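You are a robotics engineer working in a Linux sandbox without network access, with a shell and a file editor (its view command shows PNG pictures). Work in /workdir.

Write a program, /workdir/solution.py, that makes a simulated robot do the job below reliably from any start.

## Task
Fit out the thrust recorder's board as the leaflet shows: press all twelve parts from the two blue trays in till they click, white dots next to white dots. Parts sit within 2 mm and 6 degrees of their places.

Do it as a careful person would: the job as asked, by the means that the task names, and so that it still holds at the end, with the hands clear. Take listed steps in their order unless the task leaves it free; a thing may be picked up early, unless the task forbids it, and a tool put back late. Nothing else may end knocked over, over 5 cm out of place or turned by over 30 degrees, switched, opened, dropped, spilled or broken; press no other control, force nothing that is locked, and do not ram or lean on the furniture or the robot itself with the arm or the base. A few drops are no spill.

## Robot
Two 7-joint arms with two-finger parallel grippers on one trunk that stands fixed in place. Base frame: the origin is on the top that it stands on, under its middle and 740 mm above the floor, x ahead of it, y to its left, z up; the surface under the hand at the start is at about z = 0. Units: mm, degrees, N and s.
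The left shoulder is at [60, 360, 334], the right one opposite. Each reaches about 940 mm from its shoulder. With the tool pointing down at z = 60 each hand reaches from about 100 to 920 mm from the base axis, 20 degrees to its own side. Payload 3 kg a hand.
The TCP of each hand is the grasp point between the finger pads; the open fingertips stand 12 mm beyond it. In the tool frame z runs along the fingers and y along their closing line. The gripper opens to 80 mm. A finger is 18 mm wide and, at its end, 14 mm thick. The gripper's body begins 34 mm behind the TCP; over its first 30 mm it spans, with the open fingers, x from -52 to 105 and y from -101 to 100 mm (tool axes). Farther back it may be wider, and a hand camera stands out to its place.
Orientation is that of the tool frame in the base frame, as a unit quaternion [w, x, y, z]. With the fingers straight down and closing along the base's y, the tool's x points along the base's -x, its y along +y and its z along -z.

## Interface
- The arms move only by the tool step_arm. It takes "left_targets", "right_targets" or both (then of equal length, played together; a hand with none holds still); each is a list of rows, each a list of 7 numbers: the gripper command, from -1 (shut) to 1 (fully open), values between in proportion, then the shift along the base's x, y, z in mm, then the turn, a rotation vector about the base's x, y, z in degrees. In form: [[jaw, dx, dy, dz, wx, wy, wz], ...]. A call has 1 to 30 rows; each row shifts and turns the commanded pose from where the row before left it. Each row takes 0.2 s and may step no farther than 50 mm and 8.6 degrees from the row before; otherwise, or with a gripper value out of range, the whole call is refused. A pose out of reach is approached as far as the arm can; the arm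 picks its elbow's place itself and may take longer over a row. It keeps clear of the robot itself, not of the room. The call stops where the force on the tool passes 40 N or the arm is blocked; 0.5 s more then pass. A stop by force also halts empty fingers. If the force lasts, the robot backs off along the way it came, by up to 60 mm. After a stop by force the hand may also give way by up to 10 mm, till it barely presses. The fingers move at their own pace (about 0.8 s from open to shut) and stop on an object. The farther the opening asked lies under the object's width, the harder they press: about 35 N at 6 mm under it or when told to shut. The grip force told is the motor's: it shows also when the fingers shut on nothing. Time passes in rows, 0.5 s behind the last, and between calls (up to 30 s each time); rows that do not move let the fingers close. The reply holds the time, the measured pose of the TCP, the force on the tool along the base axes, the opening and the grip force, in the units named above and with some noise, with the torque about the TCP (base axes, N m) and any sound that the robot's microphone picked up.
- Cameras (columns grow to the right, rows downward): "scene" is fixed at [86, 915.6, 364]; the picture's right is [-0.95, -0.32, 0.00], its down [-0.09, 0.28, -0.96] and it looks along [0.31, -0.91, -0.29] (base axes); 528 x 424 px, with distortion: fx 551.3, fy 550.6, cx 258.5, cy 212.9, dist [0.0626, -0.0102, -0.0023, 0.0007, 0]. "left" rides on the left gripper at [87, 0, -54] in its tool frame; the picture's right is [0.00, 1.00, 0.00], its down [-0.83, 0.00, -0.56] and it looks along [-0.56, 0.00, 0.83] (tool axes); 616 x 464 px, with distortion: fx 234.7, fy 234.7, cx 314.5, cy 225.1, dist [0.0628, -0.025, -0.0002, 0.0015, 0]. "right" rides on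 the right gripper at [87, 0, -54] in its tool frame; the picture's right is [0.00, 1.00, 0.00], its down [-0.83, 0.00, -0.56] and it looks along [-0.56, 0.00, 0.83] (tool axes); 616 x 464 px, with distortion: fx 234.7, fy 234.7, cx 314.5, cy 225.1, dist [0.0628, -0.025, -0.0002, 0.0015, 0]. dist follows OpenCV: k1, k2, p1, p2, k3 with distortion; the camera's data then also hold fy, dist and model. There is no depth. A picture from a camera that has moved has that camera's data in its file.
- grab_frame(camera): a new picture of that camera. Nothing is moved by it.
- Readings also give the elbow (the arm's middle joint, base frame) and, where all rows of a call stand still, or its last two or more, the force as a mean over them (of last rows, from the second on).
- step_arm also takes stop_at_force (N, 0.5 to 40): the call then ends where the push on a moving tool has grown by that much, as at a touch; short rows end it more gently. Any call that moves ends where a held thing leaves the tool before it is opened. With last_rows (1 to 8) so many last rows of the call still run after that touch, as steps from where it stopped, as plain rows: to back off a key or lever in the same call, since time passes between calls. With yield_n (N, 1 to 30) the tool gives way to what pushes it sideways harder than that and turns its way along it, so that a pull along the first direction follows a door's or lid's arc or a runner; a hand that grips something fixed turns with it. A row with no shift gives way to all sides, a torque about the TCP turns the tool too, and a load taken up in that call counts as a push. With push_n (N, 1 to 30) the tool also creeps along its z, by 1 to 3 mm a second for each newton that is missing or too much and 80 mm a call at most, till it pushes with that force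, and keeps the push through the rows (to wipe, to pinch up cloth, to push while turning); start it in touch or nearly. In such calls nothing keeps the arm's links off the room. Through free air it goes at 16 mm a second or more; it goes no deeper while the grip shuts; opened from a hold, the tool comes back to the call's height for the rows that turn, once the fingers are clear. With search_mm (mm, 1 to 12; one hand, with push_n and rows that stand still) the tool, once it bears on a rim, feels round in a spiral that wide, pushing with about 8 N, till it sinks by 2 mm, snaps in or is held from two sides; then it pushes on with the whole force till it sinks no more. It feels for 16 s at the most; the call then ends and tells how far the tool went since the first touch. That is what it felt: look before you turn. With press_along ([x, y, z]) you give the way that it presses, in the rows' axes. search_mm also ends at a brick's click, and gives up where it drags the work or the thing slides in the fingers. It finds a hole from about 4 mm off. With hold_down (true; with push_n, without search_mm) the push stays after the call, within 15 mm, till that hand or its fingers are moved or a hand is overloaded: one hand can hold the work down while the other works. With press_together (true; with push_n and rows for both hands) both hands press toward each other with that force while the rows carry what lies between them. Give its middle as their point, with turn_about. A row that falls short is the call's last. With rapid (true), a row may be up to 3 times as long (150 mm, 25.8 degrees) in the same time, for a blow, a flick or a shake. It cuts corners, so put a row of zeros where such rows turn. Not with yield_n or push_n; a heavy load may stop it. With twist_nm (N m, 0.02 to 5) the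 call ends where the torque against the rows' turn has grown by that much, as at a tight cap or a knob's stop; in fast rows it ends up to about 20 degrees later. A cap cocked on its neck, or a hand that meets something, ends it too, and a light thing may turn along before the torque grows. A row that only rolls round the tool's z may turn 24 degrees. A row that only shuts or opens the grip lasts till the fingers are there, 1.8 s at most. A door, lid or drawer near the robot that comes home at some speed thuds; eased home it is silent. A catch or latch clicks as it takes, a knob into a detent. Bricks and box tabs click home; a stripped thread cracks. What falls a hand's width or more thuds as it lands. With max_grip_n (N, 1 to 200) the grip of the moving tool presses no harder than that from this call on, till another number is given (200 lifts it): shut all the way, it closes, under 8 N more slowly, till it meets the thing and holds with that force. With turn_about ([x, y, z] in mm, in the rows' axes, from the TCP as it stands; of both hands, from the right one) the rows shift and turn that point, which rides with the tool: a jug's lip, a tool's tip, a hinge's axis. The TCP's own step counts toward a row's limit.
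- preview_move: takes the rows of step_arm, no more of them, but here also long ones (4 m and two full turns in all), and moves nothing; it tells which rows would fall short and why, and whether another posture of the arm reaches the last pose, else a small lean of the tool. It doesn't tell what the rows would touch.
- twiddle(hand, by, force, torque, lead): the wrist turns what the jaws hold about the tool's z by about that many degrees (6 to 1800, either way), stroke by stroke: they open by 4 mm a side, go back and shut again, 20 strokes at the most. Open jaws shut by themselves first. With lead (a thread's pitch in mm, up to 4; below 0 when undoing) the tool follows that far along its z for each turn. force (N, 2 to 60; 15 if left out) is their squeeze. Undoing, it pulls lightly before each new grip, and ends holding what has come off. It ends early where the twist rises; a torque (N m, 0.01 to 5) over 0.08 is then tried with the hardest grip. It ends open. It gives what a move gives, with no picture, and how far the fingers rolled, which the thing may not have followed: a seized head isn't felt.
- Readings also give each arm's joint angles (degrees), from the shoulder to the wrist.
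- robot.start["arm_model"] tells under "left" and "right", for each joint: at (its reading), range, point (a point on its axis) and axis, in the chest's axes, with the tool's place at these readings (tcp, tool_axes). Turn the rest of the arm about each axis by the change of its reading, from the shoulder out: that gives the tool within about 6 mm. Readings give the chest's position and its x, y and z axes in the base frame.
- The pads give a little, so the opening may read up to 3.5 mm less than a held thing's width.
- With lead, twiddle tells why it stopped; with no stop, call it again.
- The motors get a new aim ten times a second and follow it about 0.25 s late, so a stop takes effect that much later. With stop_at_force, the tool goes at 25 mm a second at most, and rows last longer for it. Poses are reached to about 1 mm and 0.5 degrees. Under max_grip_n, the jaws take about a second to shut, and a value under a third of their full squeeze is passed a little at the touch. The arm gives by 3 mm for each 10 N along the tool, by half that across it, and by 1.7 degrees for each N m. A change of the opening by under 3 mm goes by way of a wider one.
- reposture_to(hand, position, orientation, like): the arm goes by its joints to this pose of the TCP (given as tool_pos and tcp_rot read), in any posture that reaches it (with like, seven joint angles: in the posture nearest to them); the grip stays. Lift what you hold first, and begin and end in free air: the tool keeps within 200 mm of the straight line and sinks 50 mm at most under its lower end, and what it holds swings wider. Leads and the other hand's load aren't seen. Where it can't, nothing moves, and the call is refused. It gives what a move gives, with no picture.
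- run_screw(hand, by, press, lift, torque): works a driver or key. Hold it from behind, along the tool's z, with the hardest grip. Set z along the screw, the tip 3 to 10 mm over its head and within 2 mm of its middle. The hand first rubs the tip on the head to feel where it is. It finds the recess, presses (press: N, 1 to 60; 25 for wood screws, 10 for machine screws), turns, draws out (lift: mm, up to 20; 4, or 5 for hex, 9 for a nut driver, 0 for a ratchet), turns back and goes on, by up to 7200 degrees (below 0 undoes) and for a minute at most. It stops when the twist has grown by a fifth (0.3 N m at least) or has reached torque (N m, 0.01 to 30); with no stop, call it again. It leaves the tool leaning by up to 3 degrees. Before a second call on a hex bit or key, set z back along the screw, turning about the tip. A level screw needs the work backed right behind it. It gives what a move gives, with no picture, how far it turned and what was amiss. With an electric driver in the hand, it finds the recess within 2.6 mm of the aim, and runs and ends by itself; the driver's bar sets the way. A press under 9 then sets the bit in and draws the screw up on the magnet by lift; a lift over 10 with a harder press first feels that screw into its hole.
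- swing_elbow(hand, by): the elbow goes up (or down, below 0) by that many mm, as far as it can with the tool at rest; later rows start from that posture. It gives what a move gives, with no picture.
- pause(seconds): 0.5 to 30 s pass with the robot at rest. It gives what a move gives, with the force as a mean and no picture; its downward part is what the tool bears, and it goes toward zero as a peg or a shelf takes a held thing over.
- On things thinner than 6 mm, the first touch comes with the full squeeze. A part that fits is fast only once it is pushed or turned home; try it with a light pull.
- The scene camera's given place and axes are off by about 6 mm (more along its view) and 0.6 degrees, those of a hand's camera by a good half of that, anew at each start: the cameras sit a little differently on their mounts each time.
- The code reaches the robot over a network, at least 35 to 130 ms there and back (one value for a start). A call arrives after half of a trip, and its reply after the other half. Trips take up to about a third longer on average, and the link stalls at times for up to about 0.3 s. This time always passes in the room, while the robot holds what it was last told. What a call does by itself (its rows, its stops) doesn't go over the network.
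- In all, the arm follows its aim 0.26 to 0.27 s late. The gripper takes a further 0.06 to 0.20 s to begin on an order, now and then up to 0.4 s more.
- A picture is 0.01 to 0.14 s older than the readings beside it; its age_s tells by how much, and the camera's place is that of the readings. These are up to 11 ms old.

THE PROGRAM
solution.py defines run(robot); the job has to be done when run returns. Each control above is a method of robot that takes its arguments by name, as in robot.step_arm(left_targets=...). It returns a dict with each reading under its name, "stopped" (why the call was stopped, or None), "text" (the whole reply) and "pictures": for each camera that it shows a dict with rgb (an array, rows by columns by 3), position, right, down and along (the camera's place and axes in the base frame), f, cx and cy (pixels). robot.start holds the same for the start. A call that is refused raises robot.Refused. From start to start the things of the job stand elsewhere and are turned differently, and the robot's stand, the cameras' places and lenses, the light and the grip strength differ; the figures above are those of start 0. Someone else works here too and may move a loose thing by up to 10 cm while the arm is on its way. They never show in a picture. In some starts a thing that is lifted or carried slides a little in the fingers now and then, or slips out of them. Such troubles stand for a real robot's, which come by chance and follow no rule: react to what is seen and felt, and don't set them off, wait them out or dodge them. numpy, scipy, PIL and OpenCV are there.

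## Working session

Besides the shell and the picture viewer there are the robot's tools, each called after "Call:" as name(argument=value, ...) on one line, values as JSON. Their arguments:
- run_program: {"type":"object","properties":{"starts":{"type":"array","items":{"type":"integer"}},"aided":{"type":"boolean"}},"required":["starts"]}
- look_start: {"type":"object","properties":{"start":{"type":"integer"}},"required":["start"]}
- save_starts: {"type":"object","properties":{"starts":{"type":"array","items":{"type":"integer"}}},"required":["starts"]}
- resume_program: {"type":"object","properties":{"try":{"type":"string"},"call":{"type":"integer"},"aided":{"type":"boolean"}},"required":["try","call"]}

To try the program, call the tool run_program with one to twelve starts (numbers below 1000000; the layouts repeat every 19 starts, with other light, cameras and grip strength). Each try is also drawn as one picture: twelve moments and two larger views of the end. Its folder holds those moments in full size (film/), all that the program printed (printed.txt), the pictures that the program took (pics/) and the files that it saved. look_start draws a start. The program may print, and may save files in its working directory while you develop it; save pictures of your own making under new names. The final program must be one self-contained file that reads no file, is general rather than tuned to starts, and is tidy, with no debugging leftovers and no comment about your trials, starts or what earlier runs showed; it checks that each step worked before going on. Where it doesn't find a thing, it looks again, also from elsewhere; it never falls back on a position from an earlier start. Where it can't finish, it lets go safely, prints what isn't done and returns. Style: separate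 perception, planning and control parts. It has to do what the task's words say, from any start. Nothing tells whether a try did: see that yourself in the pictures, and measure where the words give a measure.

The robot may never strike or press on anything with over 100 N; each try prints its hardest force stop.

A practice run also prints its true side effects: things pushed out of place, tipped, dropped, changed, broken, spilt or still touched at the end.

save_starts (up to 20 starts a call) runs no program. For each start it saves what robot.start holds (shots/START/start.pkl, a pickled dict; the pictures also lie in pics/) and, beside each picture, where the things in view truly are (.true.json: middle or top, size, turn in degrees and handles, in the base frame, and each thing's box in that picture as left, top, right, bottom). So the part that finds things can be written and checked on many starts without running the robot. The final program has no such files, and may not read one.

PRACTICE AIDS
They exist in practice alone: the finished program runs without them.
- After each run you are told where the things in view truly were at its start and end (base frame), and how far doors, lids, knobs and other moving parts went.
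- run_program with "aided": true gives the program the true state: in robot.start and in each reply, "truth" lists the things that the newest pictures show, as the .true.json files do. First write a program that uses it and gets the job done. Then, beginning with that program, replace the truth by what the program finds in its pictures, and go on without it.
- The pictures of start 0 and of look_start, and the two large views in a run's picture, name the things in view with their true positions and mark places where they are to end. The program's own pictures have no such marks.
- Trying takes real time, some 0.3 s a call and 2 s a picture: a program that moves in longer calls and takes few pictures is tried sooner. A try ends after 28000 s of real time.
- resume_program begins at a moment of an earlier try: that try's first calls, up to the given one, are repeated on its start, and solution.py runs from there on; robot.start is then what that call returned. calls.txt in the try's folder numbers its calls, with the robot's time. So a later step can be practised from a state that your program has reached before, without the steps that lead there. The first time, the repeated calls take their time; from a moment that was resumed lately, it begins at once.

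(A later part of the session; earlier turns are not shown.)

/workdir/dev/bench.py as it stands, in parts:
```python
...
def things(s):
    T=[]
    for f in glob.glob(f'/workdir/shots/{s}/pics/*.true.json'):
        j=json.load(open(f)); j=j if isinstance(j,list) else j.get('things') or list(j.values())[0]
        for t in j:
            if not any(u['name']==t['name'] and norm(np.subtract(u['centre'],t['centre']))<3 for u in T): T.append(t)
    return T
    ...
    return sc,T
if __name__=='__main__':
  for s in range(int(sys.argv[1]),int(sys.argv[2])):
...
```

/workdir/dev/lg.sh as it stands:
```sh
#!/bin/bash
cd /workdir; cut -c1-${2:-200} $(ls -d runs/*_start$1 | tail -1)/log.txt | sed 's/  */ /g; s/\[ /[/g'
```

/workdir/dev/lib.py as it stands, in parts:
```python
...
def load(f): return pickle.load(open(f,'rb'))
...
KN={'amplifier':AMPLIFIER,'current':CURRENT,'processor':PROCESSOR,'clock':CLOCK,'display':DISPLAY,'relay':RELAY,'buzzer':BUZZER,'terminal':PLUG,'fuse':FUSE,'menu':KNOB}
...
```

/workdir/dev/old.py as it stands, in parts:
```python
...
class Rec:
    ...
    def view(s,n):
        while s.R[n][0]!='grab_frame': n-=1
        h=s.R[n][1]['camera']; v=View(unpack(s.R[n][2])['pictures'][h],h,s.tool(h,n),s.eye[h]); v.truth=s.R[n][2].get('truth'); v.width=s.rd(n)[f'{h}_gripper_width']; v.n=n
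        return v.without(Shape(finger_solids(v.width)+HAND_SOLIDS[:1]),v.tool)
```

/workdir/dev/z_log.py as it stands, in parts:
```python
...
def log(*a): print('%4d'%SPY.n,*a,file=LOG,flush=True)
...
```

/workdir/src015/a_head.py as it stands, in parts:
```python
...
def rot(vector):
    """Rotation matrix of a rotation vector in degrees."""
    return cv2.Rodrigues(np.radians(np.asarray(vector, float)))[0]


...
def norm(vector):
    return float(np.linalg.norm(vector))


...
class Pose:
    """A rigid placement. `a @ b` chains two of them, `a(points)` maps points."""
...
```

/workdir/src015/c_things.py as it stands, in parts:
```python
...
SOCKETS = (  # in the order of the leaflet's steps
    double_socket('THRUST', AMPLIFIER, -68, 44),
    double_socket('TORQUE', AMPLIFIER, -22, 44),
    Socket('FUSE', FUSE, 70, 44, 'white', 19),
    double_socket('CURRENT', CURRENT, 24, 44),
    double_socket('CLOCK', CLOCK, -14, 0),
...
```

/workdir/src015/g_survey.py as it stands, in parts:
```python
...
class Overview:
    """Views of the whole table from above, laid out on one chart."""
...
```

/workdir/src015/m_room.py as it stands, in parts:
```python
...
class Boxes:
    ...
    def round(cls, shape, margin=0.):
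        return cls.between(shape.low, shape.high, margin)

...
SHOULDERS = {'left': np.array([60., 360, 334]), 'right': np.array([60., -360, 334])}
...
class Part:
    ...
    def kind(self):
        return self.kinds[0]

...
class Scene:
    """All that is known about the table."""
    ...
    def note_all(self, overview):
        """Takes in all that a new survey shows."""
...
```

View /workdir/dev/v.png

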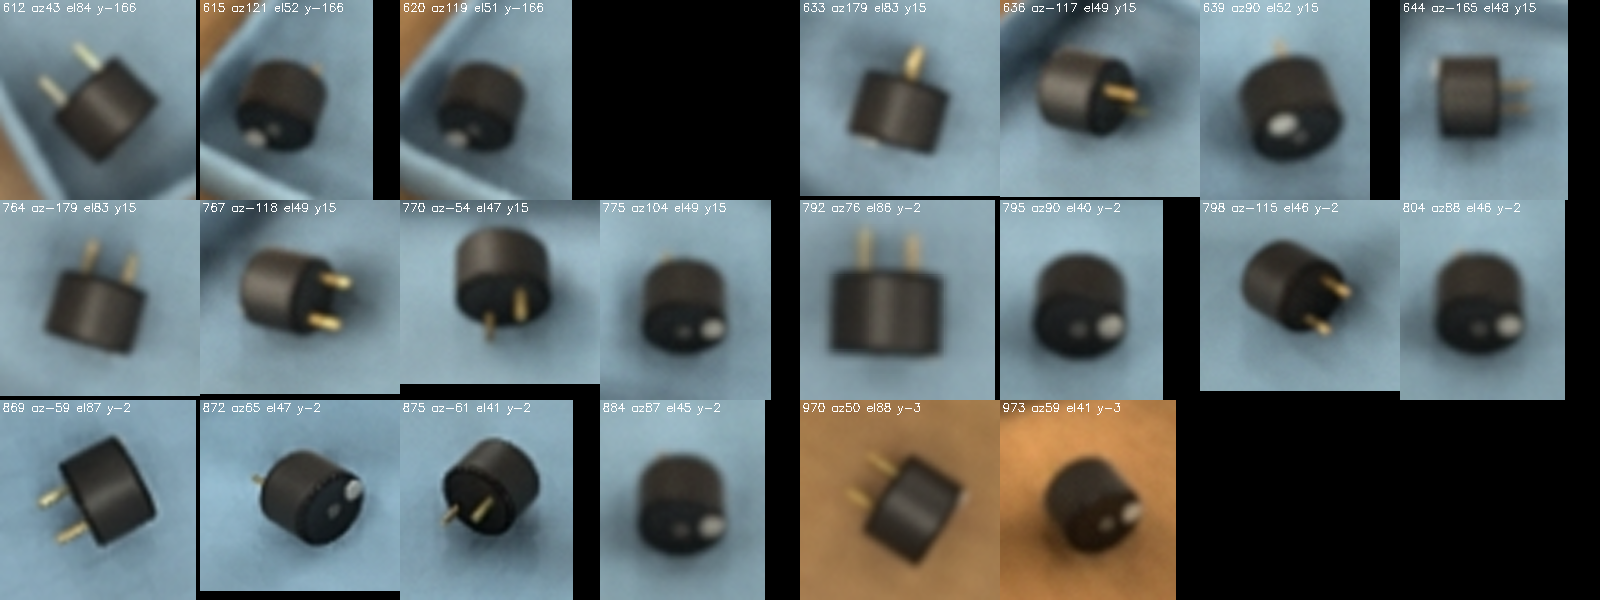

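```bash
cd /workdir/dev; cat > t_m.py <<'E'
from old import *
import hashlib
S=[]
for s in range(10):
    r=Rec(s); cnt=0; lab='THRUST'; lastlab=None
    for l in open(r.dir+'/log.txt'):
        w=l.split()
        if len(w)>2 and w[1]=='=====': lab=w[2]
        if len(w)>2 and w[1]=='note_all':
            if lab==lastlab and cnt>=2: continue
            cnt=cnt+1 if lab==lastlab else 1; lastlab=lab
            n=int(w[0]); ns=[k for k in range(n-30,n+1) if r.R[k][0]=='grab_frame']; ns=[k for k in ns if r.view(k).camera.p[2]>300][-6:]
            S.append((s,lab,ns))
pickle.dump(S,open('dump/surveys.pkl','wb')); print(len(S))
E
cat > t_n.py <<'E'
from old import *
def survey_case(r,lab,ns):
    V=[r.view(k) for k in ns]; T=[]
    for v in V:
        for t in v.truth:
            if t.get('size') and not any(u['name']==t['name'] and norm(np.subtract(u['centre'],t['centre']))<3 for u in T): T.append(t)
    b=[t for t in T if 'carrier' in t['name']][0]; sc=Scene(); sc.board=Pose([*b['centre'][:2],.2],rot(Z*b['yaw']))
    sc.seated=list(SOCKETS[:[k.label for k in SOCKETS].index(lab)])
    L=[(KN[t['name'].split()[1]],np.array(t['centre'])) for t in T if t['name'].split()[1] in KN and 'tray' not in t['name'] and not 23<t['centre'][2]<35]
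    return sc,V,L,T
if __name__=='__main__':
  S=load('dump/surveys.pkl')[int(sys.argv[1])::2]; cur=None
  for s,lab,ns in S:
    if cur!=s: r=Rec(s); cur=s
    sc,V,L,T=survey_case(r,lab,ns); t0=time.time(); sc.note_all(Overview(V,sc.board)); out=[]; used=set()
    for k,c in L:
        P=[p for p in sc.parts if k in p.kinds]; p=min(P,key=lambda p:norm((p.place-c)[:2])) if P else None; d=norm((p.place-c)[:2]) if p else 99
        if d>9: out.append('MISS %s%s(%.0f)'%(k.name[:4],c[:2].astype(int).tolist(),d))
        else:
            used.add(id(p))
            if not p.is_likely: out.append('weak '+k.name[:4])
    out+=['ghost %s%s'%(p.kind.name[:4],p.place[:2].astype(int).tolist()) for p in sc.parts if p.is_likely and id(p) not in used]
    te=[min(norm((t.p-u['centre'])[:2]) for u in T if ' tray' in u['name']) for t in sc.trays]
    print(s,lab,ns[-1],len(ns),'trays',np.round(te,1),'%d?'%sum(not p.is_likely for p in sc.parts),'%.0fs'%(time.time()-t0),*out,flush=True)
E
export OMP_NUM_THREADS=1; python3 t_m.py;  python3 t_n.py 0 > a.log 2>&1 & python3 t_n.py 1 > b.log 2>&1; wait; sort -s -k1,1n a.log b.log
```

```text
right eye [ 84.53  -0.84 -51.31] board [355.64   3.38   0.19] misfit 1.10 true [[356.0, 4.0, 18.0]]
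left eye [ 87.2    0.69 -52.8 ] board [355.61   3.41  -0.12] misfit 1.31 true [[356.0, 4.0, 18.0]]
right eye [ 86.31   1.9  -53.46] board [364.97  39.85   0.16] misfit 1.33 true [[365.0, 40.0, 18.0]]
left eye [ 88.64   2.06 -48.72] board [364.96  39.88   0.15] misfit 1.08 true [[365.0, 40.0, 18.0]]
right eye [ 89.06  -0.77 -54.3 ] board [257.62  40.43   0.38] misfit 1.21 true [[258.0, 40.0, 18.0]]
left eye [ 79.81  -1.91 -41.65] board [257.67  40.32   0.38] misfit 1.17 true [[258.0, 40.0, 18.0]]
31
0 THRUST 90 6 trays [0.5 0.9] 15? 10s
0 TORQUE 226 6 trays [0.6 0.9] 13? 10s
0 TORQUE 178 6 trays [0.3 0.8] 13? 9s
1 CPU 424 6 trays [0.5 1.1] 9? 9s
1 RELAY 541 6 trays [0.7 0.4] 8? 9s
1 BUZZER 673 6 trays [0.5 0.1] 4? 9s
1 THRUST 93 6 trays [0.6 0.2] 18? 10s
1 CPU 444 6 trays [0.3 1.2] 10? 9s
1 RELAY 562 6 trays [0.6 1. ] 7? 9s
1 BUZZER 728 6 trays [0.7 0.5] 4? 9s
2 THRUST 90 6 trays [0.8 0.7] 17? 11s
2 CLOCK 480 6 trays [0.4 0.5] 8? 10s
2 FUSE 283 6 trays [0.6 0.4] 13? 11s
2 CLOCK 503 6 trays [0.2 0.3] 8? 10s
3 THRUST 88 6 trays [0.5 0.6] 18? 10s
4 THRUST 135 6 trays [0.2 1.1] 17? 10s
4 THRUST 86 6 trays [0.4 0.9] 18? 10s
5 TORQUE 255 6 trays [0.6 0.7] 18? 10s
5 THRUST 92 6 trays [0.3 0.8] 21? 10s
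5 TORQUE 286 6 trays [0.8 0.7] 18? 10s
6 THRUST 95 6 trays [1.1 0.5] 18? 10s
7 FUSE 207 6 trays [0.4 0.8] 14? 9s
7 CPU 719 6 trays [1.3 0.6] 9? 9s
7 MENU 1569 6 trays [0.9 0.3] 3? 7s
7 THRUST 89 6 trays [0.1 1.2] 17? 10s
7 CURRENT 389 6 trays [0.5 1.2] 9? 10s ghost curr[401, -82]
7 POWER 1272 6 trays [0.2 1.1] 4? 8s
8 THRUST 94 6 trays [1.1 0.2] 13? 9s MISS disp[107, 161](11) ghost disp[118, 160]
9 THRUST 98 6 trays [0.4 1. ] 20? 8s
9 CLOCK 344 6 trays [1.  1.1] 11? 8s
9 CLOCK 321 6 trays [1.1 0.9] 12? 7s
```

```bash
cd /workdir/dev; ./lg.sh 3 190 | awk '/===== FUSE/,/XXX/' | head -32; ./lg.sh 2 190 | awk '/===== CLOCK/,/XXX/' | grep -v "recognise" | head -24;  ./lg.sh 9 190 | awk '/===== CLOCK/,/XXX/' | head -30
```

```text
 216 ===== FUSE t=353 cpu=80
 222 recognise 1v fuse [268.3 -439.5 15. ] y53 up[0. -0. 1.] low6.4 s4.2 m0.27 TRUE d[0.3 0.5 6. ] dyaw -180 tilt 0 
 225 recognise 2v fuse [268.3 -439.6 8.8] y53 up[-0. -0. 1.] low0.2 s3.6 m0.20 TRUE d[0.3 0.4 -0.2] dyaw 180 tilt 0 
 225 recognise 2v knob [266.2 -393.8 11.5] y-3 up[-0. 0. 1.] low4.2 s2.1 m0.90 TRUE d[0.2 0.2 -0.5] dyaw 155 tilt 0 
 226 pv right 2: the arm would meet the robot's body; short by 28.0 mm and 15.0 degrees; another posture of the arm)
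 227 pv right 2: the arm would meet the robot's body; short by 10.0 mm and 7.0 degrees; another posture of the arm)
 230 pv left 2: joint 1 at its end ; short by 17.0 mm and 3.0 degrees; another posture of the arm)
 231 pv right 3: joint 4, 7 at its end ; short by 89.0 mm and 34.0 degrees; another posture of the arm)
 232 drag right [265.7 -438.1 32.2] y-30 t25 [24.25 -14. 0. ]
 236 refit 3v [0.1 0.1 -0.2 -0.1] s4.4 TRUE d[0.4 0.5 -0.2] dyaw 180 tilt 0 
 242 stop row 4 (right hand): TOUCH
 243 ease_in short 2.9 off [0.7 0.9 -2.9] F [-0.1 0.5 1.4] 
 246 ===== FUSE t=406 cpu=89
 249 recognise 1v fuse [276.8 -445.8 2.1] y56 up[-0. 0. 1.] low-6.5 s4.3 m0.01 TRUE d[5.8 -2.8 0.1] dyaw 179 tilt 87 
 252 recognise 2v fuse [271.2 -442.2 2.9] y56 up[-0. 1. -0.] low0.4 s3.9 m0.32 TRUE d[0.2 0.8 0.9] dyaw 179 tilt 87 
 253 drag right [270.4 -443.7 20.1] y0 t25 [19.8 -19.8 0. ]
 256 refit 3v [-0. -0.2 -0.2 0.2] s4.0 TRUE d[0.2 0.6 0.8] dyaw 180 tilt 87 
 258 stop row 5 (right hand): TOUCH
 259 ease_in short 3.1 off [0.3 0.9 -3.3] F [0.4 0.4 0.7] 
 262 ===== FUSE t=429 cpu=94
 265 recognise 1v fuse [290.3 -461.7 3.3] y56 up[-0. 1. 0.] low0.8 s4.4 m0.32 TRUE d[0.3 0.3 1.3] dyaw -180 tilt 87 
 268 recognise 2v fuse [290.2 -461.8 2.2] y56 up[-0. 1. 0.] low-0.3 s1.7 m0.47 TRUE d[0.2 0.2 0.2] dyaw -180 tilt 87 
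 269 pv right 5: joint 2, 4 at its end ; short by 147.0 mm and 0.0 degrees; another posture of the arm)
 270 pv right 3: joint 4, 7 at its end ; short by 8.0 mm and 6.0 degrees; another posture of the arm)
 271 pv right 3: joint 2, 4 at its end ; short by 147.0 mm and 0.0 degrees; another posture of the arm)
 272 pick right [291.5 -459.8 15. ] y56 t15 in part [2.3 12.3 8.6] open 25 cost 5.2
 276 refit 3v [0. 0. -0.2 0.1] s4.2 TRUE d[0.3 0.3 0.5] dyaw -180 tilt 87 
 279 ease_in short -0.4 off [0.1 0.6 0.4] F [0.7 -0.3 0.2] 
 281 grip w 15.8/17.2 F [-0.6 0.3 0.7] 
 283 pv right 1: the arm would meet the robot's body; short by 7.0 mm and 0.0 degrees; another posture of the arm)
 284 pv right 1: the arm would meet the robot's body; short by 7.0 mm and 0.0 degrees; another posture of the arm)
 285 pv right 1: the arm would meet the robot's body; short by 7.0 mm and 0.0 degrees; another posture of the arm)
 415 ===== CLOCK t=593 cpu=116
 424 pv right 3: the arm would meet the other arm; short by 22.0 mm and 1.0 degrees; another posture of the arm)
 425 pv right 3: the arm would meet the other arm; short by 19.0 mm and 1.0 degrees; another posture of the arm)
 426 pv right 5: the arm would meet the other arm; short by 95.0 mm and 24.0 degrees; another posture of the arm)
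 427 pv right 3: the arm would meet the other arm; short by 21.0 mm and 1.0 degrees; another posture of the arm)
 428 drag left [305. 401.1 27.6] y-60 t45 [27.05 7.25 0. ]
 432 refit 3v [0.2 0.1 0.2 0.2] s4.7 TRUE d[-0.9 0. 0.6] dyaw -0 tilt 0 
 438 stop row 4 (left hand): TOUCH
 439 ease_in short 2.9 off [1.7 -1.2 -2.4] F [-0.1 -0.3 -0.2] 
 442 ===== CLOCK t=635 cpu=125
 451 pick right [326.4 403.4 18.2] y-117 t30 in part [0. 7.5 18.1] open 32 cost 3.2
 455 !!! SETBACK in pick the right hand did not get where it was sent (out of reach)
 458 make_safe done 
 480 follow_board True 0.42 [1.7 -0.5 0.3 -0.1] 
 480 note_all leaflet [519. -9. 0.] trays [[364.0, 245.0], [361.0, -268.0]]
 knob[475, -127] ampl[217, -120] proc[163, 285] ampl[229, -52] disp[526, 278] knob[456, 8] rela[420, -352] knob[499, 741]? knob[445, -381]? proc[140, 275]? knob[328, -157]? disp[550, 28
 480 ===== CLOCK t=692 cpu=141
 503 follow_board True 0.43 [0.1 -0.2 0. 0.1] 
 503 note_all leaflet [519. -9. 0.] trays [[364.0, 245.0], [361.0, -268.0]]
 knob[475, -128] rela[420, -351] ampl[217, -120] proc[163, 285] ampl[229, -53] cloc[331, 409] knob[456, 7] disp[526, 277] knob[144, 273]? knob[499, 741]? proc[140, 274]? knob[469, 139]?
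 514 pv right 4: the arm would meet the other arm; short by 139.0 mm and 0.0 degrees; another posture of the arm)
 515 pick right [321.2 392.9 17.7] y-117 t45 in part [0. 19.4 17.5] open 32 cost 7.0
 519 refit 1v [1.2 -0.4 -0. -0.3] s5.1 TRUE d[0.2 -0.3 0.4] dyaw -0 tilt 0 
 524 ease_in short -1.0 off [-0.3 0.6 1.1] F [0.5 -0.3 -0.2] 
 280 ===== CLOCK t=457 cpu=93
 281 pv right 28: the arm would meet the robot's body; short by 17.0 mm and 0.0 degrees; no clear posture from here
 282 pv right 13: the arm would meet the robot's body; short by 16.0 mm and 0.0 degrees; no clear posture from here
 283 pv right 11: the arm would meet the robot's body; short by 10.0 mm and 2.0 degrees; no clear posture from here
 284 pv right 25: the arm would meet the robot's body; short by 11.0 mm and 3.0 degrees; no clear posture from here
 288 recognise 1v clock module [155.6 301.2 5.5] y87 up[-0. 0. 1.] low-0.8 s5.5 m0.25 TRUE d[-0.4 0.2 -0.5] dyaw 0 tilt 0 
 289 pv right 2: the arm would meet the robot's body; short by 9.0 mm and 3.0 degrees; no clear posture from here
 290 pv right 3: the arm would meet the other arm; short by 36.0 mm and 0.0 degrees; another posture of the arm)
 293 recognise 1v clock module [157.1 301.3 11.8] y88 up[-0.1 -0.3 0.9] low2.3 s5.4 m0.57 TRUE d[1.1 0.3 5.8] dyaw 1 tilt 0 
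 296 recognise 2v clock module [155.6 301.2 6.9] y87 up[-0. -0. 1.] low0.7 s5.1 m0.27 TRUE d[-0.4 0.2 0.9] dyaw 0 tilt 0 
 296 !!! SETBACK in advance there is no way to take the clock module
 299 unwind right 
 299 make_safe done 
 321 follow_board True 0.44 [-0. -0.4 0.2 0.1] 
 321 note_all leaflet [464. 73. 0.] trays [[316.0, -216.0], [316.0, 295.0]]
 rela[456, -254] proc[394, 265] ampl[314, 353] knob[312, -173] ampl[340, -344] knob[252, 337] disp[145, 187] proc[372, 254]? knob[322, -328]? knob[310, 799]? rela[450, -269]? knob[122, 
 321 ===== CLOCK t=514 cpu=116
 344 follow_board True 0.45 [0. -0. 0. 0.] 
 344 note_all leaflet [464. 73. 0.] trays [[316.0, -216.0], [316.0, 295.0]]
 rela[456, -254] proc[394, 265] cloc[158, 301] ampl[314, 353] knob[312, -173] ampl[340, -344] knob[252, 337] disp[145, 187] proc[372, 254]? knob[400, -328]? knob[308, 799]? knob[122, 19
 345 pv right 21: the arm would meet the robot's body; short by 11.0 mm and 0.0 degrees; no clear posture from here
 346 pv right 22: the arm would meet the robot's body; short by 14.0 mm and 1.0 degrees; no clear posture from here
 347 pv right 19: the arm would meet the other arm; short by 8.0 mm and 0.0 degrees; no clear posture from here
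 351 recognise 1v clock module [155.8 301.3 6.6] y87 up[-0. 0. 1.] low0.3 s5.3 m0.27 TRUE d[-0.2 0.3 0.6] dyaw -0 tilt 0 
 352 pv right 2: the arm would meet the robot's body; short by 11.0 mm and 3.0 degrees; no clear posture from here
 353 pv right 4: the arm would meet the robot's body; short by 15.0 mm and 6.0 degrees; another posture of the arm)
 357 recognise 2v clock module [155.7 301.4 6.3] y87 up[-0. 0. 1.] low0.1 s4.6 m0.27 TRUE d[-0.3 0.4 0.3] dyaw 0 tilt 0 
 357 !!! SETBACK in advance there is no way to take the clock module
 359 make_safe done 
 382 follow_board True 0.45 [0.1 0. 0.2 -0. ] 
```

Call:
look_start(start=11)

```text
t: 0.0
left_tool_pos: [628.5, 239.9, 274.7]
left_tcp_rot: [0.0, 0.0, 1.0, 0.0]
left_ft_force: [1.0, -0.2, 0.0]
left_torque: [0.03, 0.0, 0.0]
left_gripper_width: 80.3
left_gripper_force: 0.1
left_joint angles: [7.2, 9.0, 4.9, 115.8, -0.9, 55.2, 12.6]
left_elbow: [191.4, 337.7, 630.8]
right_tool_pos: [635.7, -272.8, 301.3]
right_tcp_rot: [0.0, 0.0, 1.0, 0.0]
right_ft_force: [0.3, -1.0, -0.3]
right_torque: [-0.03, 0.0, -0.02]
right_gripper_width: 80.1
right_gripper_force: 0.2
right_joint angles: [5.8, 7.5, 2.9, 113.7, -0.4, 58.8, 8.9]
right_elbow: [179.4, -344.0, 637.3]
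chest position: [0.2, -0.1, 334.0]
chest axes: [[1.0, 0.0004, 0.0], [-0.0004, 1.0, 0.0], [0.0, 0.0, 1.0]]
pictures: runs/016_start11/pics/000_scene.png, runs/016_start11/pics/000_right.png, runs/016_start11/pics/000_left.png
```

```bash
cd /workdir/dev; python3 - <<'E'
from bench import *
for s in range(19):
    T=things(s); out=[]
    for t in T:
        w=t['name'].split()
        if len(w)>1 and w[1] in KN and 'tray' not in w:
            c=np.array(t['centre']); r=sorted(norm((c-S)[:2]) for S in SHOULDERS.values())
            if r[0]<215 or c[0]<170 or c[0]>540: out.append('%s(%d,%d)y%d r%d/%d'%(w[1][:4],c[0],c[1],t['yaw'],*r))
    print(s,len([t for t in T if t['name'].split()[1] in KN and 'tray' not in t['name']]),*out)
E
```

```text
0 12 cloc(255,399)y114 r198/783
1 12 disp(200,267)y147 r168/642 rela(238,-359)y2 r178/740
2 12 proc(161,285)y35 r125/652
3 12 curr(265,-320)y71 r208/710 menu(266,-394)y-158 r208/781
4 12 proc(193,234)y-140 r183/608 ampl(268,385)y90 r209/773 menu(223,-264)y90 r189/644
5 12 proc(120,144)y-59 r224/507 ampl(175,-250)y-15 r159/620 curr(178,-341)y-148 r119/710 disp(161,18)y-15 r356/391
6 11 term(231,351)y153 r171/731
7 12 disp(170,195)y59 r198/565 rela(220,-456)y21 r186/831 term(235,-285)y110 r190/668 menu(241,-390)y132 r183/771
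8 12 disp(107,161)y-23 r204/523 fuse(220,-227)y-80 r208/608 term(180,-241)y67 r169/612
9 10 curr(167,-28)y2 r348/402 cloc(156,301)y87 r112/667 disp(140,188)y164 r189/553
10 12
11 12 ampl(243,422)y65 r193/803 ampl(60,-192)y71 r168/552 disp(158,220)y66 r170/588 rela(161,-2)y-154 r371/375
12 12 curr(571,-309)y3 r513/841 cloc(165,105)y-167 r275/476 disp(156,231)y-88 r160/598 fuse(243,-396)y-174 r186/777 menu(137,-212)y-4 r166/577
13 11 cloc(237,351)y-58 r177/732 term(207,-374)y-178 r147/748
14 12 buzz(198,374)y177 r138/746
15 12 term(222,245)y142 r198/626
16 12 proc(254,330)y-45 r196/716 ampl(143,195)y-95 r184/561 ampl(219,-250)y-139 r193/630
17 12 curr(225,-392)y-142 r168/769
18 12 ampl(152,-28)y-30 r344/398 buzz(125,506)y106 r159/868 menu(235,273)y73 r195/656
```

```bash
cd /workdir; ls; wc -l src/*; cat dev/mk.sh; cat src/a_head.py src/r_arm.py
```

```text
__pycache__
dev
pics
runs
shots
solution.py
src
src015
start0
    92 src/a_head.py
    86 src/b_shape.py
   165 src/c_things.py
   212 src/d_view.py
   157 src/e_board.py
   191 src/f_parts.py
   138 src/g_survey.py
   279 src/m_room.py
    70 src/n_sight.py
   113 src/o_holds.py
   147 src/p_plans.py
   249 src/r_arm.py
   162 src/s_scout.py
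   250 src/t_job.py
  2311 total
#!/bin/bash
# usage: mk.sh [extra files]  -> solution.py
cd /workdir; cat src/[a-y]_*.py "$@" > solution.py; python3 -m py_compile solution.py && wc -l solution.py
"""Fits out the thrust recorder's board: finds the twelve parts, turns them pins-down and presses them in.

The file has four parts: knowledge of the things, perception, planning and control. Units are mm, degrees and N.
"""
import collections
import copy
import functools
import itertools

import cv2
import numpy as np
from scipy.optimize import least_squares
from scipy.spatial.transform import Rotation

# ======================================================================================================================
# Geometry
# ======================================================================================================================

X, Y, Z = np.eye(3)


def first(pair):
    return pair[0]


def rot(vector):
    """Rotation matrix of a rotation vector in degrees."""
    return cv2.Rodrigues(np.radians(np.asarray(vector, float)))[0]


def rotvec(matrix):
    """Rotation vector, in degrees, of a rotation matrix."""
    return Rotation.from_matrix(matrix).as_rotvec(degrees=True)


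def norm(vector):
    return float(np.linalg.norm(vector))


def unit(vector):
    return np.asarray(vector, float) / max(norm(vector), 1e-9)


def angle_between(a, b):
    return float(np.degrees(np.arccos(np.clip(unit(a) @ unit(b), -1, 1))))


def heading(vector):
    """Direction of a vector as seen from above."""
    return float(np.degrees(np.arctan2(vector[1], vector[0])))


def wrap(angle):
    return (angle + 180) % 360 - 180


def skew(v):
    return np.array([[0, -v[2], v[1]], [v[2], 0, -v[0]], [-v[1], v[0], 0.]])


def least_turn(a, b):
    """The smallest rotation that takes direction a to direction b."""
    return rot(unit(np.cross(a, b)) * angle_between(a, b))


class Pose:
    """A rigid placement. `a @ b` chains two of them, `a(points)` maps points."""

    def __init__(self, p=(0, 0, 0), R=np.eye(3)):
        self.p, self.R = np.array(p, float), np.array(R, float)

    def __matmul__(self, other):
        return Pose(self(other.p), self.R @ other.R)

    def __call__(self, points):
        return np.asarray(points, float) @ self.R.T + self.p

    def inv(self):
        return Pose(-self.p @ self.R, self.R.T)

    def shifted(self, shift):
        return Pose(self.p + shift, self.R)

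    def nudged(self, twist):
        """Shifted by twist[:3] and turned about its own origin by twist[3:], both in the outer axes."""
        return Pose(self.p + twist[:3], rot(twist[3:]) @ self.R)

    def twist_to(self, other):
        return np.r_[other.p - self.p, rotvec(other.R @ self.R.T)]

    def at_height(self, z):
        return Pose([self.p[0], self.p[1], z], self.R)


# ======================================================================================================================
# Control: one arm
# ======================================================================================================================

class Setback(Exception):
    """A step did not work out; the message tells how."""


class Load:
    """A part in a hand: the hold that was taken, the part's pose in the tool's frame and the width that the jaws read."""

    def __init__(self, kind, hold, grip, width):
        self.kind, self.hold, self.grip, self.width = kind, hold, grip, width


Pressing = collections.namedtuple('Pressing', 'clicked contact height')  # heights over the goal: first and last touch


def rows_along(start, way, jaw, pace=45., turn=8.):
    """Rows of step_arm that lead through the poses."""
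    rows = []
    for pose in way:
        twist = start.twist_to(pose)
        count = int(np.ceil(max(norm(twist[:3]) / pace, norm(twist[3:]) / turn, 1)))
        rows += [[jaw, *map(float, twist / count)]] * count
        start = pose
    return rows


class Arm:
    """One arm with its hand and its camera. Every move is laid out from where the hand is measured to be."""

    EMPTY_WIDTH = 1.5

    def __init__(self, robot, name, readings):
        self.robot, self.name, self.readings = robot, name, readings
        self.opening, self.load = FULL_OPENING, None
        self.table_z, self.clicks = 0., 0
        self.eye = self.pose.inv() @ camera_of(robot.start['pictures'][name])

    def reading(self, what):
        return self.readings[f'{self.name}_{what}']

    @property
    def pose(self):
        return Pose(self.reading('tool_pos'), Rotation.from_quat(np.roll(self.reading('tcp_rot'), -1)).as_matrix())

    @property
    def width(self):
        return float(self.reading('gripper_width'))

    @property
    def force(self):
        return np.array(self.reading('ft_force'), float)

    @property
    def jaw(self):
        return float(np.clip(2 * self.opening / FULL_OPENING - 1, -1, 1))

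    @property
    def body(self):
        """The boxes of the hand and of what it holds, in the tool's frame."""
        boxes = hand_boxes(round(self.width))
        return boxes + Boxes.between(*self.load.kind.shape.bounds).at(self.load.grip) if self.load else boxes

    def still(self, count):
        return [[self.jaw, 0, 0, 0, 0, 0, 0]] * count

    def play(self, rows, **options):
        """Runs the rows; gives the reason if they were stopped."""
        for begin in range(0, len(rows), 30):
            self.readings.update(self.robot.step_arm(**{f'{self.name}_targets': rows[begin:begin + 30]}, **options))
            self.clicks += any(line.startswith('heard') and 'snap' in line for line in self.readings['text'].splitlines())
            self.check_load()
            if self.readings['stopped']:
                return self.readings['stopped']
        return None

    def check_load(self):
        load = self.load
        if load and self.width < self.EMPTY_WIDTH:
            self.load = None
            raise Setback(f'the {load.kind.name} slipped out of the {self.name} hand')
        if load and abs(self.width - load.width) > 3:
            load.width = self.width
            raise Setback(f'the {load.kind.name} has turned in the {self.name} hand')

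    def step(self, shift, rest=2):
        """Shifts the aim of the hand, whether or not the hand can follow it."""
        return self.play([[self.jaw, *map(float, shift), 0, 0, 0]] + self.still(rest))

    def follow(self, way, pace=45., rest=1):
        """Moves through free air. What the arm had given under a load is made up in a second move."""
        stopped = self.play(rows_along(self.pose, way, self.jaw, pace) + self.still(rest))
        if not stopped and 3 < norm(way[-1].p - self.pose.p) < 15:
            stopped = self.play(rows_along(self.pose, way[-1:], self.jaw, pace) + self.still(rest))
        miss = self.pose.twist_to(way[-1])
        if stopped or norm(miss[:3]) > 5 or norm(miss[3:]) > 4:
            raise Setback(f'the {self.name} hand did not get where it was sent ({stopped or "out of reach"})')

    def settle(self, pose, back, within=.5):
        """Comes exactly to a pose. The joints stick a little, so each correction comes in anew from `back`."""
        self.follow([pose.shifted(back), pose], 15.)
        for _ in range(4):
            miss = self.pose.twist_to(pose)
            if norm(np.cross(miss[:3], unit(back))) < within and norm(miss[:3]) < 1.2 and norm(miss[3:]) < .6:
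                break
            self.follow([pose.shifted(back), pose.shifted(back), pose.shifted(back / 2), pose])

    def feel(self, shift, force):
        """Moves slowly by the shift, or till it meets that force; tells whether it met it."""
        return bool(self.play(rows_along(self.pose, [self.pose.shifted(shift)], self.jaw, 3.), stop_at_force=force))

    def ease_in(self, pose, direction, distance, force):
        """Lines up short of a pose and feels its way there along a direction. Gives how far short it was stopped."""
        self.settle(pose.shifted(-distance * direction), -5 * direction)
        for _ in range(2):
            left = (pose.p - self.pose.p) @ direction
            if left > .5 and self.feel(left * direction, force):
                self.step(-.4 * direction)
                break
        return (pose.p - self.pose.p) @ direction

    def set_opening(self, opening):
        if opening != self.opening:
            self.opening = opening
            self.play(self.still(2))

    def grip(self, kind, pose, hold):
        """Shuts the fingers on a part. They centre it and square it up, but leave it where it is along their pads."""
        self.set_opening(0)
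        self.play(self.still(2))
        if not max(hold.width - 3.5, self.EMPTY_WIDTH) < self.width < hold.width + 1.5:
            self.set_opening(max(hold.opening, self.width + 4))
            raise Setback(f'the {self.name} hand did not get a proper hold of the {kind.name}')
        grip = hold.tool.inv()
        off = (self.pose.inv() @ pose).p - grip.p
        self.load = Load(kind, hold, grip.shifted(off * [1, 0, 1]), self.width)

    def release(self, wider=0):
        hold, self.load = self.load.hold, None
        self.set_opening(max(hold.opening, self.width + 4) + wider)

    def leave(self):
        self.follow(approach(self.pose), 14., 2)

    def press(self, goal, entry, step, limit):
        """Pushes down in small steps till something clicks or resists, and eases off.

        `goal` is the tool's pose with the part home, `entry` how far above that the part meets its socket.
        """
        self.settle(goal.shifted((entry + 3) * Z), 4 * Z, .35)
        aim, clicks, contact = self.pose.p[2], self.clicks, -np.inf
        while self.clicks == clicks and aim > goal.p[2] - 14:
            stopped, aim = self.step(-step * Z), aim - step
            height, force = self.pose.p[2] - goal.p[2], self.force[2]
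            contact = max(contact, height) if force > 2.5 else -np.inf
            if stopped or force > (min(limit, 11) if height > entry else limit):
                break
        if self.clicks > clicks and limit > 10:
            self.step(-step * Z)
            aim -= step
        height = self.pose.p[2] - goal.p[2]
        self.step(.8 * max(self.pose.p[2] - aim, 0) * Z)
        return Pressing(self.clicks > clicks, contact, height)

    def preview(self, way):
        """Asks the robot about these poses: whether the arm gets through them, and whether any way leads to the last."""
        way = way[::-1][::int(np.ceil(len(way) / 30))][::-1]
        rows = rows_along(self.pose, way, self.jaw, 1e4, 1e4)
        try:
            text = self.robot.preview_move(**{f'{self.name}_targets': rows})['text']
        except self.robot.Refused:
            return False, True
        return 'every row' in text, 'no clear posture' not in text

    def reaches(self, poses):
        """Asks whether the arm gets to these poses one after the other, rising between them."""
        marks = [self.pose]
        for pose in poses:
            marks += marks_between(marks[-1], pose, 160)[1:]
        return self.preview(through(self.name, marks, pace=400., turn=60.))[0]

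    def look(self):
        """A new view from the hand's camera, placed by the tool's own reading, with the hand itself masked out."""
        view = View(self.robot.grab_frame(camera=self.name)['pictures'][self.name], self.name, self.pose, self.eye)
        return view.without(Shape(finger_solids(self.width) + HAND_SOLIDS[:1]), view.tool)


# ======================================================================================================================
# Control: two arms in one room
# ======================================================================================================================

class Hands:
    """Moves the hands about the scene. While one works, the other waits high up at its side."""

    def __init__(self, robot, scene):
        readings = dict(robot.start)
        self.arms = {hand: Arm(robot, hand, readings) for hand in SHOULDERS}
        self.scene, self.active = scene, 'left'

    def try_travel(self, arm, goal, room=0.):
        """Takes a hand to a pose that leaves it so much room, if there is a way; tells whether it did."""
        other = self.arms[other_hand(arm.name)]
        obstacles = self.scene.obstacles() + other.body.at(other.pose)
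        if arm.body.at(goal).gap(obstacles) > room:
            for way in routes(arm.name, arm.pose, goal, arm.body, obstacles):
                is_open, has_hope = arm.preview(way)
                if is_open:
                    arm.follow(way, 30. if arm.load else 45., 2)
                if is_open or not has_hope:
                    return is_open
        return False

    def travel(self, arm, goal):
        if not self.try_travel(arm, goal):
            raise Setback(f'there is no way for the {arm.name} hand to {goal.p.round()}')

    def park(self, arm):
        goal = parking_pose(arm.name, self.scene.board)
        if norm(goal.p - arm.pose.p) > 40 and not self.try_travel(arm, goal):
            self.unwind(arm, goal)

    def unwind(self, arm, goal):
        """Brings an arm whose joints are in the way back to the posture that it started in."""
        arm.follow([arm.pose.at_height(max(arm.pose.p[2], 330))])
        arm.readings.update(arm.robot.reposture_to(
            hand=arm.name, position=goal.p.tolist(), orientation=np.roll(Rotation.from_matrix(goal.R).as_quat(), 1).tolist(),
            like=list(arm.robot.start[f'{arm.name}_joint angles'])))

    def park_both(self):
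        for arm in sorted(self.arms.values(), key=lambda arm: side_of(arm.name) * arm.pose.p[1]):
            self.park(arm)

    def rise(self):
        """Takes both hands straight up from where they start, and aside."""
        for arm in self.arms.values():
            arm.follow([arm.pose.at_height(max(arm.pose.p[2], 400))])
        self.park_both()

    def engage(self, hand):
        """Makes room for a hand; gives its arm."""
        self.park(self.arms[other_hand(hand)])
        self.active = hand
        if self.scene.board:
            self.scene.board = self.scene.board.at_height(self.arms[hand].table_z)
        return self.arms[hand]
```

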